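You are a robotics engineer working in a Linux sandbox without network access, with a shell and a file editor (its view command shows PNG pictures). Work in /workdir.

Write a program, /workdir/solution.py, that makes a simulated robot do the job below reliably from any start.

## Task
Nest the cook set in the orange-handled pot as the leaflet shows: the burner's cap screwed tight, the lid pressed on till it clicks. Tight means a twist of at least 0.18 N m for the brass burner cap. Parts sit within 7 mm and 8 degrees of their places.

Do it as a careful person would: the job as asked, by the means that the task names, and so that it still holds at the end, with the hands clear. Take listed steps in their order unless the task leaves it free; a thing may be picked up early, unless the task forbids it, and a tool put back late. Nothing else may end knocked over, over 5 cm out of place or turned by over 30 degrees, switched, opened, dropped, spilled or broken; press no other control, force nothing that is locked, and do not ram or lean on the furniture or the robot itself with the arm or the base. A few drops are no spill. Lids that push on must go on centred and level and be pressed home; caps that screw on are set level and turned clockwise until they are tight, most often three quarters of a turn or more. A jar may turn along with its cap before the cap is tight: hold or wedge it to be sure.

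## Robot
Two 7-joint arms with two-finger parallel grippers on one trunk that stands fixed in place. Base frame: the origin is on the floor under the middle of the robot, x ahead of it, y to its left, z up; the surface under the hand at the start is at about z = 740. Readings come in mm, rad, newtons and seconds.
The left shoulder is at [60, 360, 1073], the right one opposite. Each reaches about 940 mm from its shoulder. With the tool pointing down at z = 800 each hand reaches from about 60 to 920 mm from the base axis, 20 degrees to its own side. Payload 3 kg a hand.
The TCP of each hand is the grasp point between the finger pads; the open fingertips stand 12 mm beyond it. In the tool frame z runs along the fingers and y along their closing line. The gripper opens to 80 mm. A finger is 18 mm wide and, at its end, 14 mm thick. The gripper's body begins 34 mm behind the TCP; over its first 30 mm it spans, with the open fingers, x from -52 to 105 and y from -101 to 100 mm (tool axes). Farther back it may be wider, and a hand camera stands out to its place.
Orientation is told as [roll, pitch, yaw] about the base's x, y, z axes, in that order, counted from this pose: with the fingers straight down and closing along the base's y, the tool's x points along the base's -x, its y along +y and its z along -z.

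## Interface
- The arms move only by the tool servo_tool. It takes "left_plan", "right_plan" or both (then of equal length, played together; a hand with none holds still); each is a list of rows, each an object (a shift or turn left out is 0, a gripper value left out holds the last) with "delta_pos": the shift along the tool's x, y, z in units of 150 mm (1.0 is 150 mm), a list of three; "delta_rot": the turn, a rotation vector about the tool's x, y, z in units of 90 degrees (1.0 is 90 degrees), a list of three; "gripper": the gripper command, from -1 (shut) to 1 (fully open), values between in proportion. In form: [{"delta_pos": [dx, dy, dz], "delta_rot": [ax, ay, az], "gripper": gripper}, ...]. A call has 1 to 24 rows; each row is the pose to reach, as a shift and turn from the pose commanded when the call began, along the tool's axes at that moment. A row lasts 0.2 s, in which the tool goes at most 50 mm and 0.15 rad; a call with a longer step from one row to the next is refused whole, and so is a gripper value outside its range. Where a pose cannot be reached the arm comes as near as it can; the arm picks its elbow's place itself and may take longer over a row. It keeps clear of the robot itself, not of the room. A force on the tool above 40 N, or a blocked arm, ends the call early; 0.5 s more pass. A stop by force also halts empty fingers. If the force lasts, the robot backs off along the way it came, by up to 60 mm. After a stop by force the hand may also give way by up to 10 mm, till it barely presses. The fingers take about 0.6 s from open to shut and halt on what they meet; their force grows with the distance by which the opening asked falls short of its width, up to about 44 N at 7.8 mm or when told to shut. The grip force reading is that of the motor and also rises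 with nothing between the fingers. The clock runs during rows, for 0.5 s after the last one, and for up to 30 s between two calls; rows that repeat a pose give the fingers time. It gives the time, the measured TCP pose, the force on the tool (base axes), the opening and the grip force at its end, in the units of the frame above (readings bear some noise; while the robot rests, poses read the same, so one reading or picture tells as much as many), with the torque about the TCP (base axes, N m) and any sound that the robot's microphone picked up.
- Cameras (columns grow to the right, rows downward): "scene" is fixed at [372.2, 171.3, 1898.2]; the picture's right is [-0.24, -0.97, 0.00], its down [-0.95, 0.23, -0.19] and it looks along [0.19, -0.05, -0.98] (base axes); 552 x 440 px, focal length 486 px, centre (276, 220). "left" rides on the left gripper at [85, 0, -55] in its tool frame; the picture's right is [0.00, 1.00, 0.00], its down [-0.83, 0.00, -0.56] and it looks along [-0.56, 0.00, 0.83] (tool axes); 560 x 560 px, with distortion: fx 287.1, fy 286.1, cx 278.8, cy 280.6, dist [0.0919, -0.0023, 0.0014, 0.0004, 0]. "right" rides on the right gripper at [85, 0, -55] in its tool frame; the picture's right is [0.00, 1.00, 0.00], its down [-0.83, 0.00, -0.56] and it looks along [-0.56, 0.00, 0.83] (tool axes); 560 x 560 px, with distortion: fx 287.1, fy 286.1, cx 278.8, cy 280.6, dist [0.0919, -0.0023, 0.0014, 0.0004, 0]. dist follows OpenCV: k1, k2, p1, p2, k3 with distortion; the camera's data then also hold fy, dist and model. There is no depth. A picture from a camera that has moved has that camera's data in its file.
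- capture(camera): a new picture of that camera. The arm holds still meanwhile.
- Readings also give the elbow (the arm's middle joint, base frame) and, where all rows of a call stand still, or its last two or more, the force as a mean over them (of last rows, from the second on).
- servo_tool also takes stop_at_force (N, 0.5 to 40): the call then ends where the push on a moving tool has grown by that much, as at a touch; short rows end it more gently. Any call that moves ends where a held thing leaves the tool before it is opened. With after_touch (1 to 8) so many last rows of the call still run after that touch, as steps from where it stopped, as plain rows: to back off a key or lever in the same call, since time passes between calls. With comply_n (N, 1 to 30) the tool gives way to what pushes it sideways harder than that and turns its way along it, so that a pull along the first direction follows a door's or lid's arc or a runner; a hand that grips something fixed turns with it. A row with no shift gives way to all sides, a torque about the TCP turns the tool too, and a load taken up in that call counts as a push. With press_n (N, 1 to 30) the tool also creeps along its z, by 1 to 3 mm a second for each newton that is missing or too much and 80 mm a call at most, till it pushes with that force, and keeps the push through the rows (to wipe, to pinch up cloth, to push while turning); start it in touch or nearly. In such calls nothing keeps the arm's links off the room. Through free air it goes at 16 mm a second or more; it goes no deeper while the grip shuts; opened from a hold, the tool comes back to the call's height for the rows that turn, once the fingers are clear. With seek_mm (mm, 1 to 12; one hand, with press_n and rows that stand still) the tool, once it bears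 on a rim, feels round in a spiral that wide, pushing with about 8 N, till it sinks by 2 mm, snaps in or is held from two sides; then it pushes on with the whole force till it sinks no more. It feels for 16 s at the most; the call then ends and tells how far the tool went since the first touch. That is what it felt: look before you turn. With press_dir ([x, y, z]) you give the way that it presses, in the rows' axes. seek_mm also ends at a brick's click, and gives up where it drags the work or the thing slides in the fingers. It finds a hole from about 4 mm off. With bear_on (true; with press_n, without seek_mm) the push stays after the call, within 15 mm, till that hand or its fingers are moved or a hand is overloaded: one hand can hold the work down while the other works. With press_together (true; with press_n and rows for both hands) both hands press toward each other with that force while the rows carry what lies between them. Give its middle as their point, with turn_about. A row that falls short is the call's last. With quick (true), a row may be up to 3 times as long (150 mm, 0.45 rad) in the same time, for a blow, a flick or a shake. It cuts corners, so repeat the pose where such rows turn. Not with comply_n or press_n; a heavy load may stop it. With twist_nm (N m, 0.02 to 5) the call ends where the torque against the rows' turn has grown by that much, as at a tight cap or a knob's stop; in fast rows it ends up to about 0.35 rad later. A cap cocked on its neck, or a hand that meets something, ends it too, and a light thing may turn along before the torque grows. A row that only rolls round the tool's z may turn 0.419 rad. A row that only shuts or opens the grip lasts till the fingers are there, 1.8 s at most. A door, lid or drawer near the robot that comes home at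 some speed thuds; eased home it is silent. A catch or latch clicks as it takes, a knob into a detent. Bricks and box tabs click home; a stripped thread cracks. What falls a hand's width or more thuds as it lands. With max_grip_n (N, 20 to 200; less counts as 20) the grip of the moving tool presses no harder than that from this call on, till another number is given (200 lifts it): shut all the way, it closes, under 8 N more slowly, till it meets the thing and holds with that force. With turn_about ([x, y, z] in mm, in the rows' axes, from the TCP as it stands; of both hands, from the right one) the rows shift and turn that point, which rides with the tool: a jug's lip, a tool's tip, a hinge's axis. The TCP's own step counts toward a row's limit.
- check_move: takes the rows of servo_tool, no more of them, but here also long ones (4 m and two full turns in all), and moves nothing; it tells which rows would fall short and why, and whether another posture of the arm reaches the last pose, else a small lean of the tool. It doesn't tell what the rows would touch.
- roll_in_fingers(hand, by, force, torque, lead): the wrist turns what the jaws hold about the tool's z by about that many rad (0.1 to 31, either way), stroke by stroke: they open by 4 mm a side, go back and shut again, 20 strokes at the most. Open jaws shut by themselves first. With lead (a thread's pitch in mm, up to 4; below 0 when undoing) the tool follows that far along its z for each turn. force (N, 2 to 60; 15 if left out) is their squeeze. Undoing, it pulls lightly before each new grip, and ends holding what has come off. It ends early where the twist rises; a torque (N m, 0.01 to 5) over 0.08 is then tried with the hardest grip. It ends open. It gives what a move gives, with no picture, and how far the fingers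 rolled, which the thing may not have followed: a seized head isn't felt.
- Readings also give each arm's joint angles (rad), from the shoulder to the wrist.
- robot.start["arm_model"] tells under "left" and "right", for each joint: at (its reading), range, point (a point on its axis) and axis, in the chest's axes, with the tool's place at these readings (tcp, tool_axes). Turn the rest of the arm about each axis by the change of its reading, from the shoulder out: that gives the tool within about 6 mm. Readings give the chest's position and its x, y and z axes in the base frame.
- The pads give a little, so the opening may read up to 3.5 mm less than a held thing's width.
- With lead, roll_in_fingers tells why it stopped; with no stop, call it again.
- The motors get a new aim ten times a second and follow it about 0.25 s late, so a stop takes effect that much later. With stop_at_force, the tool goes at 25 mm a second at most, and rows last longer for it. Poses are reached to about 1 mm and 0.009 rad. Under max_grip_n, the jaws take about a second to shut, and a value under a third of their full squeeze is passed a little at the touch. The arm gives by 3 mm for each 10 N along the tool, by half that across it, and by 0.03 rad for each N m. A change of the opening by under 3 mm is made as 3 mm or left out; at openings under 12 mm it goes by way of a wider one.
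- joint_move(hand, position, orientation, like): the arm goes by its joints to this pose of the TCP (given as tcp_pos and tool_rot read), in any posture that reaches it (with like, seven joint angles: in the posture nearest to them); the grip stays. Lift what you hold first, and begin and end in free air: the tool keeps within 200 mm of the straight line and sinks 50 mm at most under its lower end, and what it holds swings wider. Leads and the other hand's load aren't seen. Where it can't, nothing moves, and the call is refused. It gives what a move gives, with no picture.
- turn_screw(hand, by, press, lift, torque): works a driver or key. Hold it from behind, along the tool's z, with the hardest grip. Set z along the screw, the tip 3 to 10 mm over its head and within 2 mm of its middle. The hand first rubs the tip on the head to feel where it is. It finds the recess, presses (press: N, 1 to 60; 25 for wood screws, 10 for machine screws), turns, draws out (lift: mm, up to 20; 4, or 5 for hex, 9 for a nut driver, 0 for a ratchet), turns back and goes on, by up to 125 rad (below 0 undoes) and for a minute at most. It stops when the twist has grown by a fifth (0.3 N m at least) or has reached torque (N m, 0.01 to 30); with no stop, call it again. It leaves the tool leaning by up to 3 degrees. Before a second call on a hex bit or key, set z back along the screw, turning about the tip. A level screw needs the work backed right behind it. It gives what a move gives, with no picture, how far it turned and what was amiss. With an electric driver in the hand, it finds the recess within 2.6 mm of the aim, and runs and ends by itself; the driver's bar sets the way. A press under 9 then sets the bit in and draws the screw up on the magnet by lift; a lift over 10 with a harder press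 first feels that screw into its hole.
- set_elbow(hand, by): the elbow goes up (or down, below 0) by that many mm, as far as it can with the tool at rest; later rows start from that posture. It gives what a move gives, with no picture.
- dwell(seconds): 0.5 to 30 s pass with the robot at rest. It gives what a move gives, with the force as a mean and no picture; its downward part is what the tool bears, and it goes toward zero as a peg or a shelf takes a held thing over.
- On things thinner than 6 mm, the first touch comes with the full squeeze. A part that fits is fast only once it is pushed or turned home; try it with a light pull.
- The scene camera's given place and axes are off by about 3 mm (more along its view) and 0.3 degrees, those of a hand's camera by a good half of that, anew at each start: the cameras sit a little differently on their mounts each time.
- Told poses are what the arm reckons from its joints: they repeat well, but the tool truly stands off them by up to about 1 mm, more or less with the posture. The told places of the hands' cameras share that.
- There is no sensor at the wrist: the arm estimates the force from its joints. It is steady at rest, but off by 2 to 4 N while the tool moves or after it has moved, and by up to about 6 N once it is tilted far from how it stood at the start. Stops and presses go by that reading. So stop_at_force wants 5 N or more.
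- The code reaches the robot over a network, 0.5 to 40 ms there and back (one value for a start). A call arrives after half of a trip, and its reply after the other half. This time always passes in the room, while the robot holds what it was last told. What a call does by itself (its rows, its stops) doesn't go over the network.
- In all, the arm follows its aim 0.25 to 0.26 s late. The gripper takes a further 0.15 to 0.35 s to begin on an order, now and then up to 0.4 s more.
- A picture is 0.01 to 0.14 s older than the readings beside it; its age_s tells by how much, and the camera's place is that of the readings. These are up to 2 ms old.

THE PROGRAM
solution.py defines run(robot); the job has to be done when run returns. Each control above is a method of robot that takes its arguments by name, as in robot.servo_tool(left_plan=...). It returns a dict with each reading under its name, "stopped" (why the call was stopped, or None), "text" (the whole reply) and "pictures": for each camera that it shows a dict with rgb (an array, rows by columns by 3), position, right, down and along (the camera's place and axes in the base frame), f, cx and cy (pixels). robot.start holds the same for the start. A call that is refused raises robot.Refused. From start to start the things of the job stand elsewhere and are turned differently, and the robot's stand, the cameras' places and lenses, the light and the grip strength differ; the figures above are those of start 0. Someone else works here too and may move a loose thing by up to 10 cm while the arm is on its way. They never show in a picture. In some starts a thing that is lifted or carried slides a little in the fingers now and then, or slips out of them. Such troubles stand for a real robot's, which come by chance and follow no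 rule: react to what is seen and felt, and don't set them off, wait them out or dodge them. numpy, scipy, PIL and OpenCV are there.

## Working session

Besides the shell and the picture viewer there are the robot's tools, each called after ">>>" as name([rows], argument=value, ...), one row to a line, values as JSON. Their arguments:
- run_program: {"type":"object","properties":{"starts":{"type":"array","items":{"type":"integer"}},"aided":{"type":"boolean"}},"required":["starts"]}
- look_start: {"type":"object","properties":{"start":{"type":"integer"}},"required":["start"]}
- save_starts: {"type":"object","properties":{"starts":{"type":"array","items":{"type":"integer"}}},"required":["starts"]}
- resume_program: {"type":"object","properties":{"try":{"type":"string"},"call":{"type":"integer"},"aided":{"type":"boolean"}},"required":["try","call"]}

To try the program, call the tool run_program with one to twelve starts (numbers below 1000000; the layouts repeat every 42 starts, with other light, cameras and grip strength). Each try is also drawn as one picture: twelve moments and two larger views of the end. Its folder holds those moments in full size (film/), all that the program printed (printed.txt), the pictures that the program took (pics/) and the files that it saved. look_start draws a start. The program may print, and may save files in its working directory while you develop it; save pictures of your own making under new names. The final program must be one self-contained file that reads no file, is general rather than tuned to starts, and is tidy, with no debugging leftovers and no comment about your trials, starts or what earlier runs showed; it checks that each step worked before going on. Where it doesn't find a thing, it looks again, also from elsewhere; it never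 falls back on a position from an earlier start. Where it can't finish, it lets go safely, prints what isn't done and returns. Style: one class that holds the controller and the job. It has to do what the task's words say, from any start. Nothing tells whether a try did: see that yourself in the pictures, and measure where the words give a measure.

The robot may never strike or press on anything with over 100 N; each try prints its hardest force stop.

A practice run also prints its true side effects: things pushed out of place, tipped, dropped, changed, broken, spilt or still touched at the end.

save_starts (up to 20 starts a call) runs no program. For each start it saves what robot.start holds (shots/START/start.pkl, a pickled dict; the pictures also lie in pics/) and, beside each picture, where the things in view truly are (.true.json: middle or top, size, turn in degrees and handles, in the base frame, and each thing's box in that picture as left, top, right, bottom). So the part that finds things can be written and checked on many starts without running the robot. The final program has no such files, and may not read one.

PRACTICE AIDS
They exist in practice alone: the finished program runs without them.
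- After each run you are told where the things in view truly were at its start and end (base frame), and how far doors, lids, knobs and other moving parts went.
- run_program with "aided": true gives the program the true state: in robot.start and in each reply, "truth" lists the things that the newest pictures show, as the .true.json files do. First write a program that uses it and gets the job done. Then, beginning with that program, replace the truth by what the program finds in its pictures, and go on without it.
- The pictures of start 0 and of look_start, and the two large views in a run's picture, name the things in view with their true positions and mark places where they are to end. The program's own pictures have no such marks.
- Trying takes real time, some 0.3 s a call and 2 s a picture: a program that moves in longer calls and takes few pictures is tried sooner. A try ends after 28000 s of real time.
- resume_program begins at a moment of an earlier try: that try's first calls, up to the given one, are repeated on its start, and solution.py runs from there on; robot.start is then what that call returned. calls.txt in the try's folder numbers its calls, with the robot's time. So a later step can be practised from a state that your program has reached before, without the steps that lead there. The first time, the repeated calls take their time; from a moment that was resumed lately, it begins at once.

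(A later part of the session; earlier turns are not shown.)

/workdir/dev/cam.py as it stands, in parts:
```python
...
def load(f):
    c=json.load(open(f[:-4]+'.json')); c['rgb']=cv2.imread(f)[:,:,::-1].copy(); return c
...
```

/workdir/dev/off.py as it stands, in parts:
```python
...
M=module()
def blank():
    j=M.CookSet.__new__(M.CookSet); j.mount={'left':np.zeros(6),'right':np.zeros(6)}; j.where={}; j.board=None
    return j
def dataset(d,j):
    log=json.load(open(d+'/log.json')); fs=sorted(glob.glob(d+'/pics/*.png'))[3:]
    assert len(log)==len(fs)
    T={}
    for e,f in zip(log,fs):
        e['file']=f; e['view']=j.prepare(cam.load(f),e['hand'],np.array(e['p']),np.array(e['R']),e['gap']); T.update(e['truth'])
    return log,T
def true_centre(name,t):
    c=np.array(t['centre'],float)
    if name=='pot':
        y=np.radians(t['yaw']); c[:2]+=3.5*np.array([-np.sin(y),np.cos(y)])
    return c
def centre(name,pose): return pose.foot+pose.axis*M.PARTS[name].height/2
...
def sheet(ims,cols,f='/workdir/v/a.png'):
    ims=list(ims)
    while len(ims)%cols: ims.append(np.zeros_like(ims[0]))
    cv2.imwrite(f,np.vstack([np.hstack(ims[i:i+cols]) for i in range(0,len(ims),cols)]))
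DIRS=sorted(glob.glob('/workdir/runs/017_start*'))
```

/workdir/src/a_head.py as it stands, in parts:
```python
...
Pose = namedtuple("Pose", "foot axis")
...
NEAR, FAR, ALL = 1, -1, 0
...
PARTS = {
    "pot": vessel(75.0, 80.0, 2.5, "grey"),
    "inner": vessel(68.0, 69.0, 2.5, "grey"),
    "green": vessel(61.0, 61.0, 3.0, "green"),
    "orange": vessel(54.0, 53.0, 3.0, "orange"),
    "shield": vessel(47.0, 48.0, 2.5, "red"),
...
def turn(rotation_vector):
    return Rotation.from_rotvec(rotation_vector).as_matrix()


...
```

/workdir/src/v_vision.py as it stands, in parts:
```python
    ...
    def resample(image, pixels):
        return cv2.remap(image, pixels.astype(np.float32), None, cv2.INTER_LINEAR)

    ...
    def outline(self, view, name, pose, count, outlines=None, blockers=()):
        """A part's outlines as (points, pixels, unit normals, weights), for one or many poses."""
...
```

View /workdir/v/a.png

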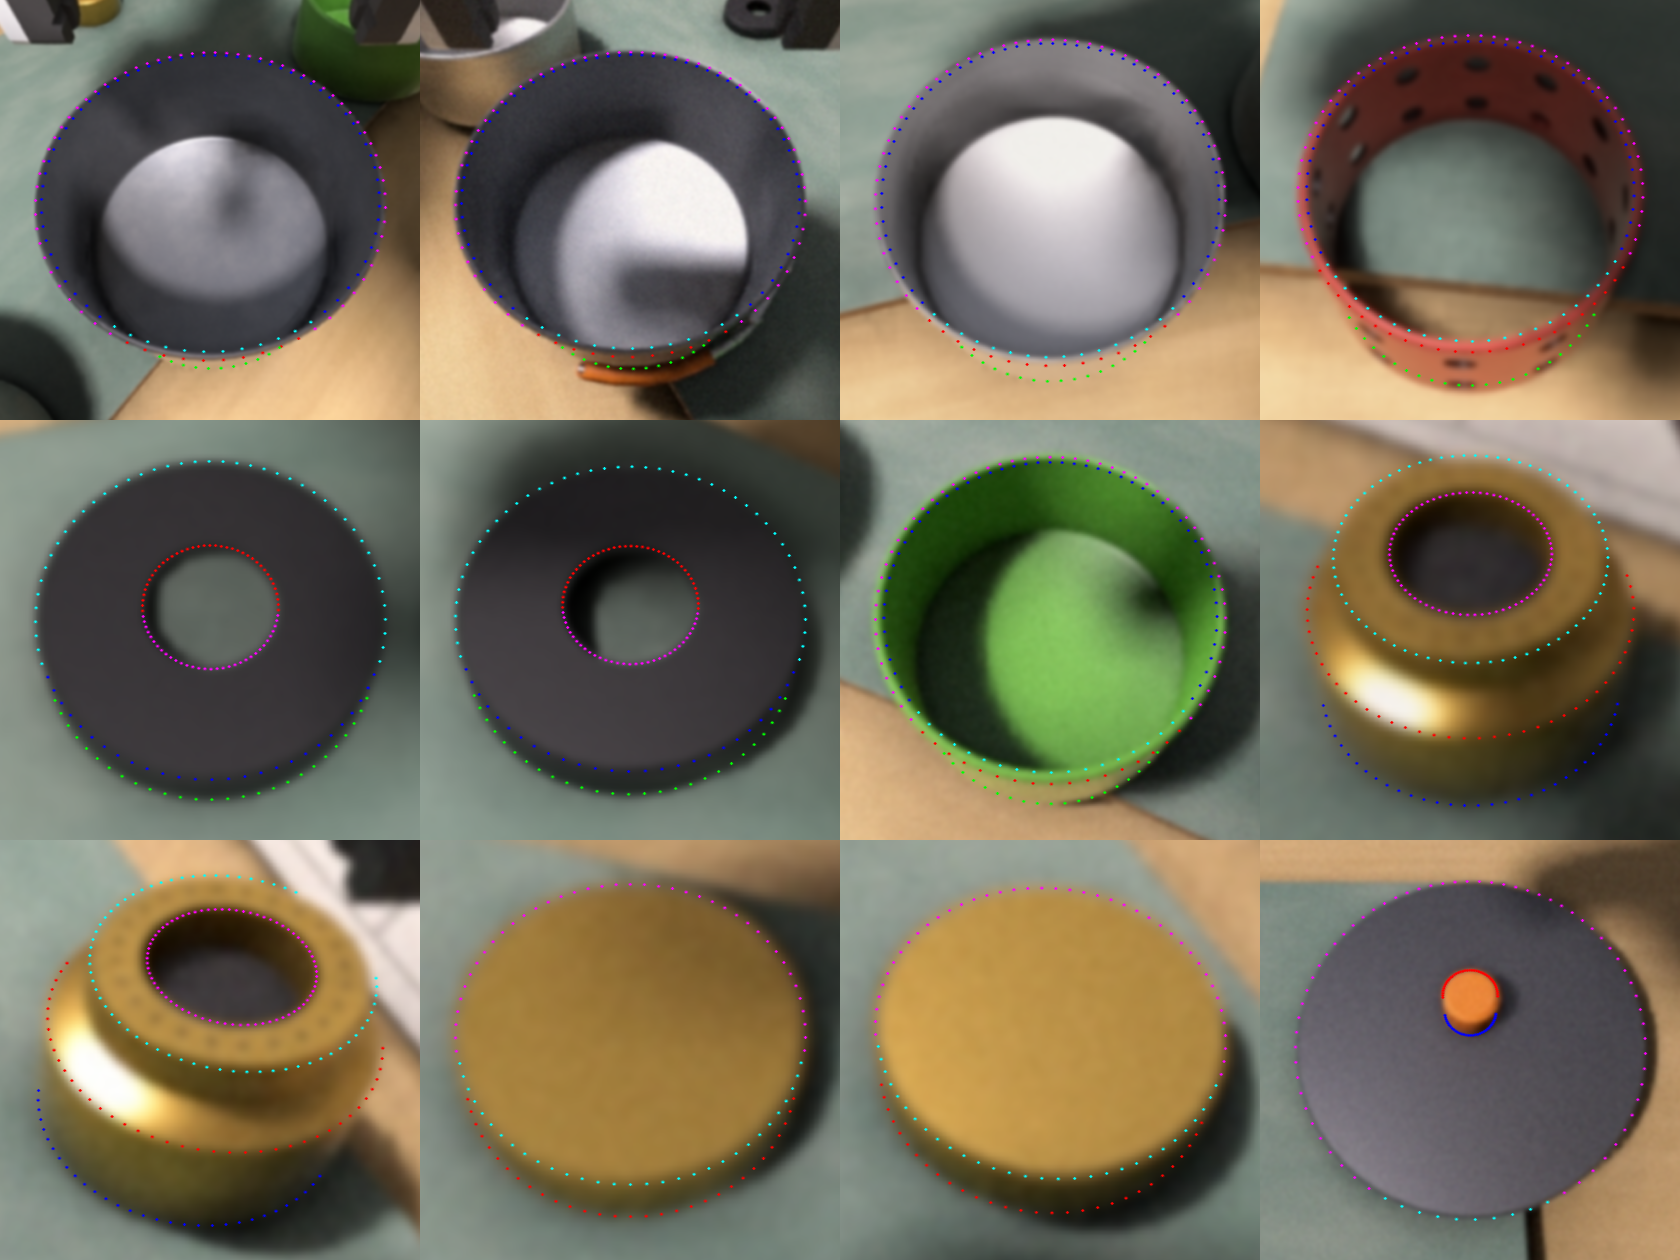

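```bash
cd /workdir/dev; cat > t3.py <<'E'
from off import *
import pickle
np.set_printoptions(precision=2,suppress=True,linewidth=160)
# radial edge-strength profile per ring at fitted pose
acc={}; errs={}
mounts={}
offs=np.arange(-4,4.01,0.25)
for d in DIRS:
    j=blank(); log,T=dataset(d,j)
    items=[]
    for h in ('left','right'):
        vs=[e['view'] for e in log if e['tag']=='calib' and e['hand']==h]
        c=true_centre('pot',T['pot']); ax=M.UP if not T['pot']['tilt'] else M.turn([0,-np.radians(T['pot']['tilt']),0])@M.UP
        sl=(20,20,0.3,0.002) if not T['pot']['tilt'] else (20,20,0.3,0.1)
        p=j.fit(vs,'pot',M.Pose(c-ax*40,ax),reaches=(8,6,5,4,3),slack=sl)
        p=j.fit(vs,'pot',p,calibrate=h,slack=sl)
        print(d[-7:],h,j.mount[h][:3],np.degrees(j.mount[h][3:]),centre('pot',p)-c)
        items+=[('pot',v,p) for v in vs]
    mounts[d]=j.mount
    for e in log:
        n=e['tag']
        if n in M.PARTS and not T[n]['tilt'] and T[n]['foot_top_z'][0]==755:
            c=true_centre(n,T[n]); p=M.Pose(np.array([c[0],c[1],755.]),M.UP)
            p=j.fit([e['view']],n,p,slack=(20,20,0.1,0.002))
            errs.setdefault(n,[]).append((centre(n,p)-c)[:2]@np.array(e['R'])[:2,:2])
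            items.append((n,e['view'],p))
    for n,v,p in items:
        for k,(r,z,s,w) in enumerate(M.PARTS[n].outlines):
            for ss in ([s] if s else [1,-1]):
                pts,px,nn,ww=j.outline(v,n,p,96,[(r+o,z,ss,1.) for o in offs])
                t=j.resample(v['tone'],px)
                dpx=np.linalg.norm(px[2:]-px[:-2],axis=-1)
                g=np.linalg.norm(t[2:]-t[:-2],axis=-1)/dpx
                use=ww.min(0)>0
                if use.sum()<5: continue
                g=g[:,use]; acc.setdefault((n,k,r,z,ss),[]).append((g**2/(g**2+0.06**2)).mean(1))
pickle.dump(mounts,open('mounts.pkl','wb'))
for k,a in acc.items():
    a=np.array(a); m=a.mean(0); o=offs[1:-1]; pk=o[a.argmax(1)]
    print(k,len(a),'peak %.2f val %.2f'%(o[m.argmax()],m.max()),'each',np.percentile(pk,[20,50,80]))
for n,e in errs.items(): print(n,np.mean(e,0),np.std(e,0))
E
python3 t3.py
```

```text
_start0 left [ 0.16 -0.3   0.28] [-0.   -0.07 -0.05] [-0.54 -0.77  0.65]
_start0 right [-0.76 -0.31  0.4 ] [-0.04  0.01  0.  ] [ 0.43 -1.29 -0.06]
start10 left [-0.07  0.32 -0.01] [ 0.03 -0.01 -0.  ] [ 0.69  0.61 -0.61]
start10 right [ 0.99  2.02 -1.55] [-0.04 -0.1  -0.02] [ 0.08 -0.13  0.03]
start17 left [-0.36 -0.24 -0.31] [-0.05 -0.05 -0.04] [ 2.02 -0.64 -0.82]
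start17 right [-0.17  1.77 -1.35] [ 0.04 -0.1  -0.03] [ 0.51 -0.37 -0.69]
start24 left [-0.28 -1.08  0.11] [ 0.17  0.02 -0.01] [-0.14  1.06 -0.63]
start24 right [ 0.01  2.13 -1.72] [ 0.06 -0.13 -0.04] [-0.29  0.11 -0.84]
_start3 left [-1.2   0.61  1.93] [ 0.07 -0.06 -0.02] [-0.69 -1.61  1.37]
_start3 right [-0.51  1.83  0.44] [-0.12 -0.03  0.02] [-0.07 -0.05  1.35]
start30 left [ 0.39 -0.87 -1.29] [-0.06  0.08  0.04] [-0.15  0.15 -0.42]
start30 right [ 0.59  0.98 -0.85] [-0.12 -0.05 -0.01] [0.84 0.12 0.44]
start41 left [-0.96  0.08  0.47] [ 0.04 -0.06 -0.04] [-1.07  0.82 -0.66]
start41 right [-0.58  1.45  0.13] [ 0.08 -0.1  -0.03] [-0.16 -1.16 -0.35]
_start8 left [-0.72 -0.23  0.16] [0.06 0.02 0.01] [-1.45  0.1   0.02]
_start8 right [ 0.25 -2.58 -2.75] [ 0.01  0.08 -0.  ] [-0.14 -1.67 -0.64]
('pot', 0, 74.8, 79.5, -1) 64 peak -0.25 val 0.84 each [-0.5  -0.25  0.  ]
('pot', 1, 72.5, 79.5, 1) 46 peak 0.25 val 0.74 each [0.   0.62 2.25]
('pot', 2, 74.8, 79.0, 1) 46 peak -2.00 val 0.73 each [-2.25 -1.5   0.5 ]
('pot', 3, 72.5, 79.5, -1) 64 peak 2.25 val 0.84 each [1.75 2.   2.35]
('pot', 4, 73.5, 1.5, 1) 46 peak -0.25 val 0.70 each [-2.75 -0.5   0.75]
('inner', 0, 67.8, 68.5, -1) 7 peak 0.00 val 0.77 each [-1.   0.   0.2]
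('inner', 1, 65.5, 68.5, 1) 7 peak 0.25 val 0.86 each [0.   0.   0.45]
('inner', 2, 67.8, 68.0, 1) 7 peak -2.25 val 0.85 each [-2.25 -2.25 -1.85]
('inner', 3, 65.5, 68.5, -1) 7 peak 2.25 val 0.77 each [1.3  1.5  2.45]
('inner', 4, 66.5, 1.5, 1) 7 peak -0.50 val 0.45 each [-2.1 -0.5 -0.5]
('shield', 0, 46.8, 47.5, -1) 5 peak -0.25 val 0.90 each [-0.95 -0.25 -0.2 ]
('shield', 1, 44.5, 47.5, 1) 5 peak 0.00 val 0.93 each [-0.05  0.    0.  ]
('shield', 2, 46.8, 47.0, 1) 5 peak -2.50 val 0.93 each [-2.55 -2.5  -2.45]
('shield', 3, 44.5, 47.5, -1) 5 peak 2.00 val 0.90 each [1.35 2.   2.05]
('shield', 4, 45.5, 1.5, 1) 5 peak 1.50 val 0.84 each [1.25 1.5  1.55]
('ring', 0, 12.0, 12.0, 1) 16 peak 0.00 val 0.93 each [-0.25 -0.25  0.  ]
('ring', 1, 30.8, 11.5, -1) 16 peak -0.25 val 0.81 each [-0.25 -0.25  0.  ]
('ring', 2, 12.0, 12.0, -1) 16 peak -0.50 val 0.88 each [-0.75 -0.5  -0.5 ]
('ring', 3, 30.6, 11.5, 1) 16 peak -0.25 val 0.68 each [-0.25  1.12  2.5 ]
('ring', 4, 30.6, 0.8, 1) 16 peak 0.50 val 0.88 each [0.   0.25 0.5 ]
('green', 0, 60.8, 60.5, -1) 7 peak -0.75 val 0.93 each [-1.   -0.75 -0.5 ]
('green', 1, 58.0, 60.5, 1) 7 peak 0.00 val 0.82 each [0. 0. 0.]
('green', 2, 60.8, 60.0, 1) 7 peak -3.00 val 0.83 each [-3.   -2.75 -2.75]
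('green', 3, 58.0, 60.5, -1) 7 peak 2.00 val 0.93 each [1.8  2.   2.25]
('green', 4, 59.5, 1.5, 1) 7 peak -0.25 val 0.56 each [-0.25 -0.25 -0.05]
('burner', 0, 14.0, 38.0, 1) 16 peak 0.75 val 0.96 each [0.25 0.5  0.75]
('burner', 0, 14.0, 38.0, -1) 16 peak 0.50 val 0.98 each [0.25 0.38 0.75]
('burner', 1, 23.7, 37.5, 1) 16 peak -1.00 val 0.88 each [-1.25 -0.75 -0.75]
('burner', 1, 23.7, 37.5, -1) 16 peak -0.75 val 0.80 each [-1.   -0.75 -0.25]
('burner', 2, 29.5, 24.0, 1) 16 peak -0.25 val 0.88 each [-0.25  0.    0.  ]
('burner', 2, 29.5, 24.0, -1) 16 peak 0.00 val 0.70 each [-0.75 -0.25  0.25]
('burner', 3, 29.0, 1.0, 1) 16 peak 0.00 val 0.69 each [-0.5  -0.25  0.  ]
('cap', 0, 26.8, 12.3, -1) 16 peak 0.00 val 0.88 each [0.   0.   0.25]
('cap', 1, 26.6, 12.5, 1) 16 peak 0.00 val 0.89 each [-0.25  0.12  0.5 ]
('cap', 2, 26.6, 0.8, 1) 16 peak 0.00 val 0.84 each [-0.25  0.    0.25]
('lid', 0, 76.3, 8.5, -1) 6 peak 0.00 val 0.76 each [-0.25 -0.12  0.25]
('lid', 1, 76.3, 7.0, 1) 6 peak -1.25 val 0.76 each [-1.5  -1.5  -1.25]
('lid', 2, 11.5, 27.5, -1) 6 peak 0.25 val 0.96 each [0.25 0.25 0.25]
('lid', 3, 11.5, 11.0, 1) 6 peak 0.00 val 0.92 each [-0.25  0.    0.  ]
('orange', 0, 53.8, 52.5, -1) 7 peak -1.00 val 0.90 each [-1.75 -1.25 -0.45]
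('orange', 1, 51.0, 52.5, 1) 7 peak 0.25 val 0.92 each [-0.2  0.   0. ]
('orange', 2, 53.8, 52.0, 1) 7 peak -2.75 val 0.92 each [-3.   -2.75 -2.75]
('orange', 3, 51.0, 52.5, -1) 7 peak 1.75 val 0.91 each [1.  1.5 2.3]
('orange', 4, 52.5, 1.5, 1) 7 peak -0.25 val 0.62 each [-0.5  -0.25 -0.05]
inner [ 0.75 -0.42] [0.69 0.82]
shield [-0.54  0.11] [0.77 0.54]
ring [ 0.09 -0.38] [0.99 1.02]
green [ 0.19 -0.13] [0.67 0.54]
burner [-0.   -0.53] [0.98 0.92]
cap [-0.11 -0.18] [1.3  0.65]
lid [-0.18  0.33] [1.1  0.49]
orange [ 0.81 -0.42] [0.72 1.16]
```

```bash
cd /workdir/dev
cat > t4.py <<'E'
from off import *
import pickle
np.set_printoptions(precision=2,suppress=True,linewidth=160)
NAMES={'orange-handled pot':'pot','bright inner pot':'inner','green camp bowl':'green','orange camp bowl':'orange','brass spirit burner':'burner','black simmer ring':'ring','red windshield':'shield','brass burner cap':'cap','cook set lid':'lid','cook set board':'board','cook set leaflet':'leaf','green hiking shorts':'cloth'}
rows=[];D={}
for s in range(42):
    T={}
    for f in glob.glob(f'/workdir/shots/{s}/**/*.true.json',recursive=True):
        t=json.load(open(f)); t=t if isinstance(t,list) else t.get('things',t)
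        for x in t: T[NAMES.get(x['name'],x['name'])]=x
    b=T['board']; y=np.radians(b['yaw']+90); Rb=np.array([[np.cos(y),np.sin(y)],[-np.sin(y),np.cos(y)]])
    loc=lambda n: Rb@(np.array(T[n]['centre'][:2])-b['centre'][:2])
    for n in T:
        if n!='board':
            c=np.array(T[n]['centre']); D.setdefault(n,[]).append([*loc(n),min(np.hypot(c[0]-60,c[1]-k) for k in(360,-360)),max(np.hypot(c[0]-60,c[1]-k) for k in(360,-360)),*T[n]['foot_top_z'],*T[n]['size'],T[n]['tilt']])
for n,a in D.items():
    a=np.array(a); print(n,len(a)); print('  min',a.min(0)); print('  max',a.max(0)); print('  >790:',(a[:,2]>790).sum())
ims=[cv2.resize(cv2.imread(glob.glob(f'/workdir/shots/{s}/**/*left.png',recursive=True)[0])[::-1,::-1],(240,240),interpolation=cv2.INTER_AREA) for s in range(42)]
sheet(ims,7)
E
python3 t4.py
```

```text
Traceback (most recent call last):
  File "/workdir/dev/t4.py", line 11, in <module>
    b=T['board']; y=np.radians(b['yaw']+90); Rb=np.array([[np.cos(y),np.sin(y)],[-np.sin(y),np.cos(y)]])
      ~^^^^^^^^^
KeyError: 'board'
```

View /workdir/v/a.png

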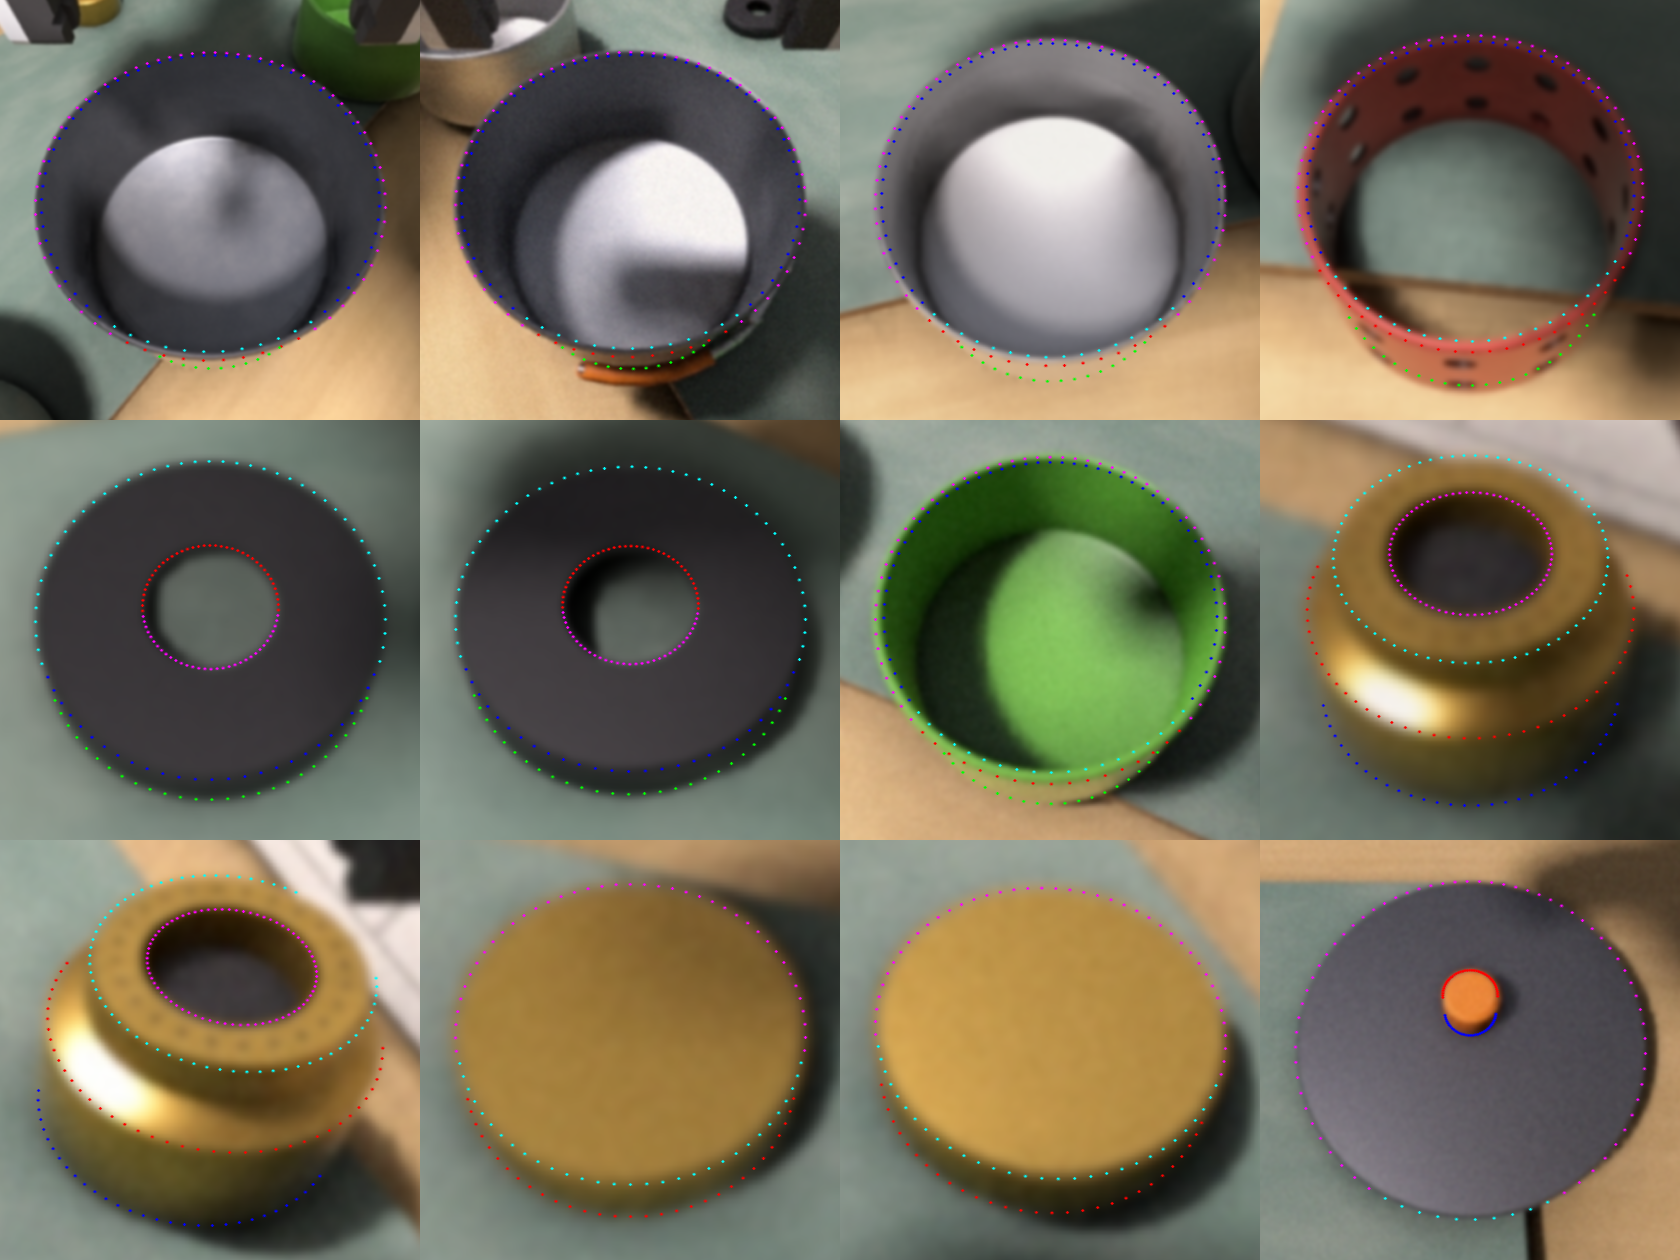

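```bash
cd /workdir; find shots/3 -type f; head -c 700 $(find shots/3 -name '*scene*.true.json'); for s in $(seq 0 41); do echo -n "$s:$(cat $(find shots/$s -name '*.true.json') | grep -o 'cook set board' | wc -l) "; done
```

```text
shots/3/start.pkl
shots/3/pics/000_scene.png
shots/3/pics/000_left.json
shots/3/pics/000_left.png
shots/3/pics/000_scene.json
shots/3/pics/000_scene.true.json
shots/3/pics/000_right.true.json
shots/3/pics/000_right.png
shots/3/pics/000_left.true.json
shots/3/pics/000_right.json
{"time_s": 0.0, "things": [{"name": "orange-handled pot", "centre": [735.0, 26.0, 795.0], "size": [150.0, 157.0, 80.0], "yaw": -90.0, "tilt": 0, "foot_top_z": [755.0, 835.0], "box": [267, 153, 336, 226]}, {"name": "bright inner pot", "centre": [639.0, 207.0, 790.0], "size": [136.0, 136.0, 69.0], "yaw": -78.0, "tilt": 0, "foot_top_z": [755.0, 824.0], "box": [190, 203, 253, 263]}, {"name": "green camp bowl", "centre": [700.0, -150.0, 786.0], "size": [122.0, 122.0, 61.0], "yaw": -124.0, "tilt": 0, "foot_top_z": [755.0, 816.0], "box": [350, 175, 409, 233]}, {"name": "orange camp bowl", "centre": [831.0, 440.0, 782.0], "size": [108.0, 108.0, 53.0], "yaw": 26.0, "tilt": 0, "foot_top_z": [755.0, 800:3 1:0 2:3 3:3 4:3 5:3 6:3 7:3 8:3 9:0 10:0 11:3 12:3 13:3 14:3 15:3 16:3 17:3 18:3 19:3 20:0 21:3 22:3 23:3 24:3 25:3 26:3 27:3 28:3 29:3 30:3 31:0 32:3 33:3 34:3 35:3 36:3 37:3 38:3 39:0 40:3 41:3 
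```

```bash
cd /workdir/dev; python3 - <<'E'
import json,glob
for s in (1,9,10,20,31,39):
    for f in sorted(glob.glob(f'/workdir/shots/{s}/pics/*.true.json')):
        print(s,f[-20:],[x['name'][-9:] for x in json.load(open(f))['things']])
E
sed -i "s/    b=T\['board'\]; y=/    if 'board' not in T: continue\n    b=T['board']; y=/" t4.py; python3 t4.py
```

```text
1 s/000_left.true.json ['ndled pot', 'inner pot', 'camp bowl', 'camp bowl', 'it burner', 'mmer ring', 'indshield', 'urner cap', 'k set lid']
1 /000_right.true.json ['ndled pot', 'inner pot', 'camp bowl', 'camp bowl', 'it burner', 'mmer ring', 'indshield', 'urner cap', 'k set lid']
1 /000_scene.true.json ['ndled pot', 'inner pot', 'camp bowl', 'camp bowl', 'it burner', 'mmer ring', 'indshield', 'urner cap', 'k set lid']
9 s/000_left.true.json ['ndled pot', 'inner pot', 'camp bowl', 'camp bowl', 'it burner', 'mmer ring', 'indshield', 'urner cap', 'k set lid']
9 /000_right.true.json ['ndled pot', 'inner pot', 'camp bowl', 'camp bowl', 'it burner', 'mmer ring', 'indshield', 'urner cap', 'k set lid']
9 /000_scene.true.json ['ndled pot', 'inner pot', 'camp bowl', 'camp bowl', 'it burner', 'mmer ring', 'indshield', 'urner cap', 'k set lid']
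10 s/000_left.true.json ['ndled pot', 'inner pot', 'camp bowl', 'camp bowl', 'it burner', 'mmer ring', 'indshield', 'urner cap', 'k set lid']
10 /000_right.true.json ['ndled pot', 'inner pot', 'camp bowl', 'camp bowl', 'it burner', 'mmer ring', 'indshield', 'urner cap', 'k set lid']
10 /000_scene.true.json ['ndled pot', 'inner pot', 'camp bowl', 'camp bowl', 'it burner', 'mmer ring', 'indshield', 'urner cap', 'k set lid']
20 s/000_left.true.json ['ndled pot', 'inner pot', 'camp bowl', 'camp bowl', 'it burner', 'mmer ring', 'indshield', 'urner cap', 'k set lid']
20 /000_right.true.json ['ndled pot', 'inner pot', 'camp bowl', 'camp bowl', 'it burner', 'mmer ring', 'indshield', 'urner cap', 'k set lid']
20 /000_scene.true.json ['ndled pot', 'inner pot', 'camp bowl', 'camp bowl', 'it burner', 'mmer ring', 'indshield', 'urner cap', 'k set lid']
31 s/000_left.true.json ['ndled pot', 'inner pot', 'camp bowl', 'camp bowl', 'it burner', 'mmer ring', 'indshield', 'urner cap', 'k set lid']
31 /000_right.true.json ['ndled pot', 'inner pot', 'camp bowl', 'camp bowl', 'it burner', 'mmer ring', 'indshield', 'urner cap', 'k set lid']
31 /000_scene.true.json ['ndled pot', 'inner pot', 'camp bowl', 'camp bowl', 'it burner', 'mmer ring', 'indshield', 'urner cap', 'k set lid']
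39 s/000_left.true.json ['ndled pot', 'inner pot', 'camp bowl', 'camp bowl', 'it burner', 'mmer ring', 'indshield', 'urner cap', 'k set lid']
39 /000_right.true.json ['ndled pot', 'inner pot', 'camp bowl', 'camp bowl', 'it burner', 'mmer ring', 'indshield', 'urner cap', 'k set lid']
39 /000_scene.true.json ['ndled pot', 'inner pot', 'camp bowl', 'camp bowl', 'it burner', 'mmer ring', 'indshield', 'urner cap', 'k set lid']Traceback (most recent call last):
  File "/workdir/dev/t4.py", line 16, in <module>
    c=np.array(T[n]['centre']); D.setdefault(n,[]).append([*loc(n),min(np.hypot(c[0]-60,c[1]-k) for k in(360,-360)),max(np.hypot(c[0]-60,c[1]-k) for k in(360,-360)),*T[n]['foot_top_z'],*T[n]['size'],T[n]['tilt']])
                                                                                                                                                                      ~~~~^^^^^^^^^^^^^^
KeyError: 'foot_top_z'
```

View /workdir/v/a.png

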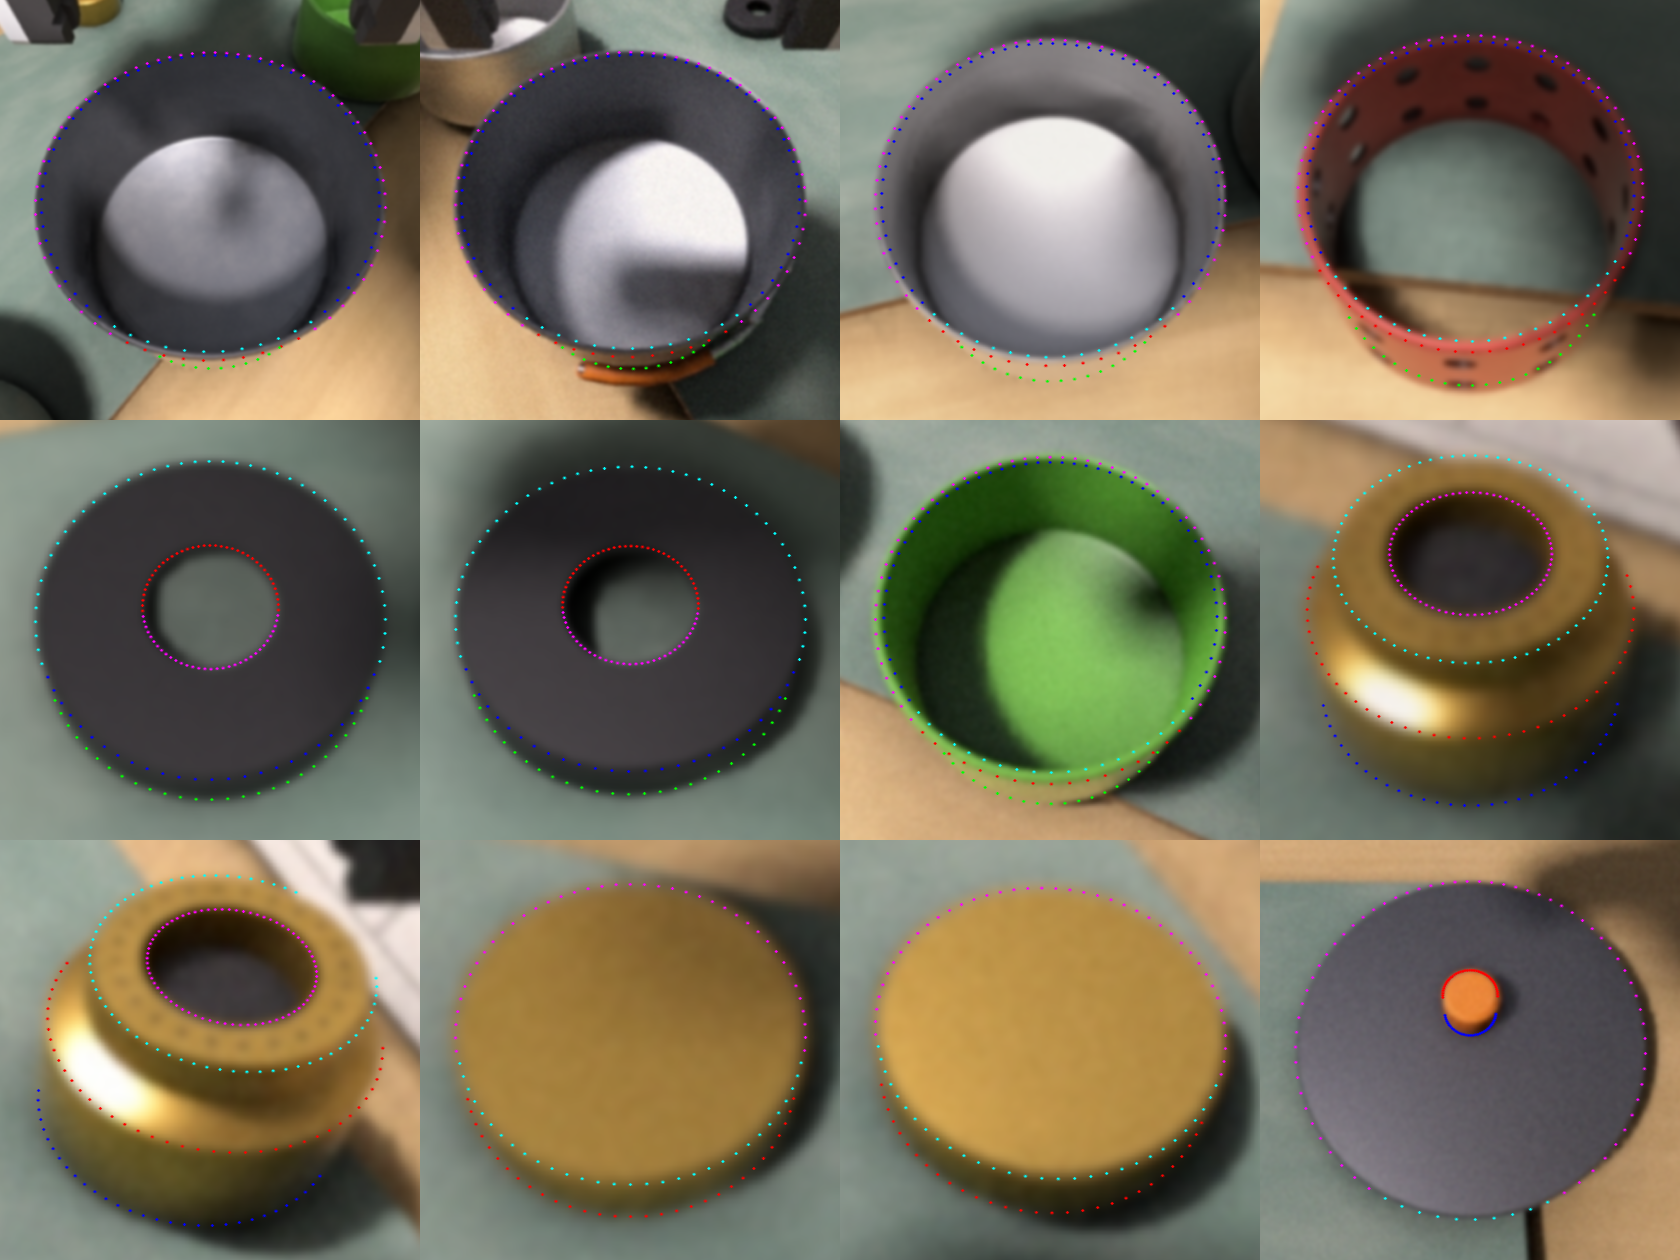

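```bash
cd /workdir/dev; sed -i "s/\*T\[n\]\['foot_top_z'\],\*T\[n\]\['size'\],T\[n\]\['tilt'\]/*T[n].get('foot_top_z',[0,0]),*T[n].get('size',[0,0,0]),T[n].get('tilt',0)/" t4.py; python3 t4.py
```

```text
pot 36
  min [-185.8   -37.87  465.62  595.97  733.    835.    150.    157.     80.      0.  ]
  max [-33.    34.58 753.11 777.57 755.   852.   150.   157.    80.    11.  ]
  >790: 0
inner 36
  min [-166.    179.    475.19  673.88  734.    824.    136.    136.     69.      0.  ]
  max [-46.82 238.23 664.57 896.37 755.   840.   136.   136.    69.    12.  ]
  >790: 0
green 36
  min [-163.   -290.16  468.97  677.38  733.    816.    122.    122.     61.      0.  ]
  max [ -30.   -163.2   673.57  915.35  755.    833.    122.    122.     61.     14.  ]
  >790: 0
orange 36
  min [ 27.   227.   639.13 929.89 733.   808.   108.   108.    53.     0.  ]
  max [ 164.51  456.    810.45 1170.19  755.    824.    108.    108.     53.     16.  ]
  >790: 4
burner 36
  min [ -13.06 -176.    688.46  753.87  755.    793.     59.     59.     38.      0.  ]
  max [127.   207.89 849.64 973.8  755.   793.    59.    59.    38.     0.  ]
  >790: 14
ring 36
  min [ 40.   -43.16 663.87 750.7  755.   767.    62.    62.    12.     0.  ]
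  max [124.   211.   861.9  997.51 755.   767.    62.    62.    12.     0.  ]
  >790: 9
shield 36
  min [-164.24  227.    443.    801.41  734.    803.     94.     94.     48.      0.  ]
  max [  95.    459.    717.4  1116.13  755.    819.     94.     94.     48.     17.  ]
  >790: 0
cap 36
  min [ -11.   -220.    655.63  747.    755.    768.     54.     54.     13.      0.  ]
  max [136.54  99.75 855.08 986.83 755.   768.    54.    54.    13.     0.  ]
  >790: 5
lid 36
  min [ -88.   -451.    520.25  862.79  733.    783.    153.    153.     28.      0.  ]
  max [ 117.   -243.96  761.85 1155.79  755.    805.    153.    153.     28.     13.  ]
  >790: 0
leaf 4
  min [ 265.      1.    908.8   947.78  740.   1005.    420.    193.    265.      0.  ]
  max [ 294.17   97.77  940.92  987.77  740.   1005.    420.    193.    265.      0.  ]
  >790: 4
cloth 2
  min [-145.94 -683.32  575.2  1128.43    0.      0.      0.      0.      0.      0.  ]
  max [-115.   -647.    590.66 1152.72    0.      0.      0.      0.      0.      0.  ]
  >790: 0
```

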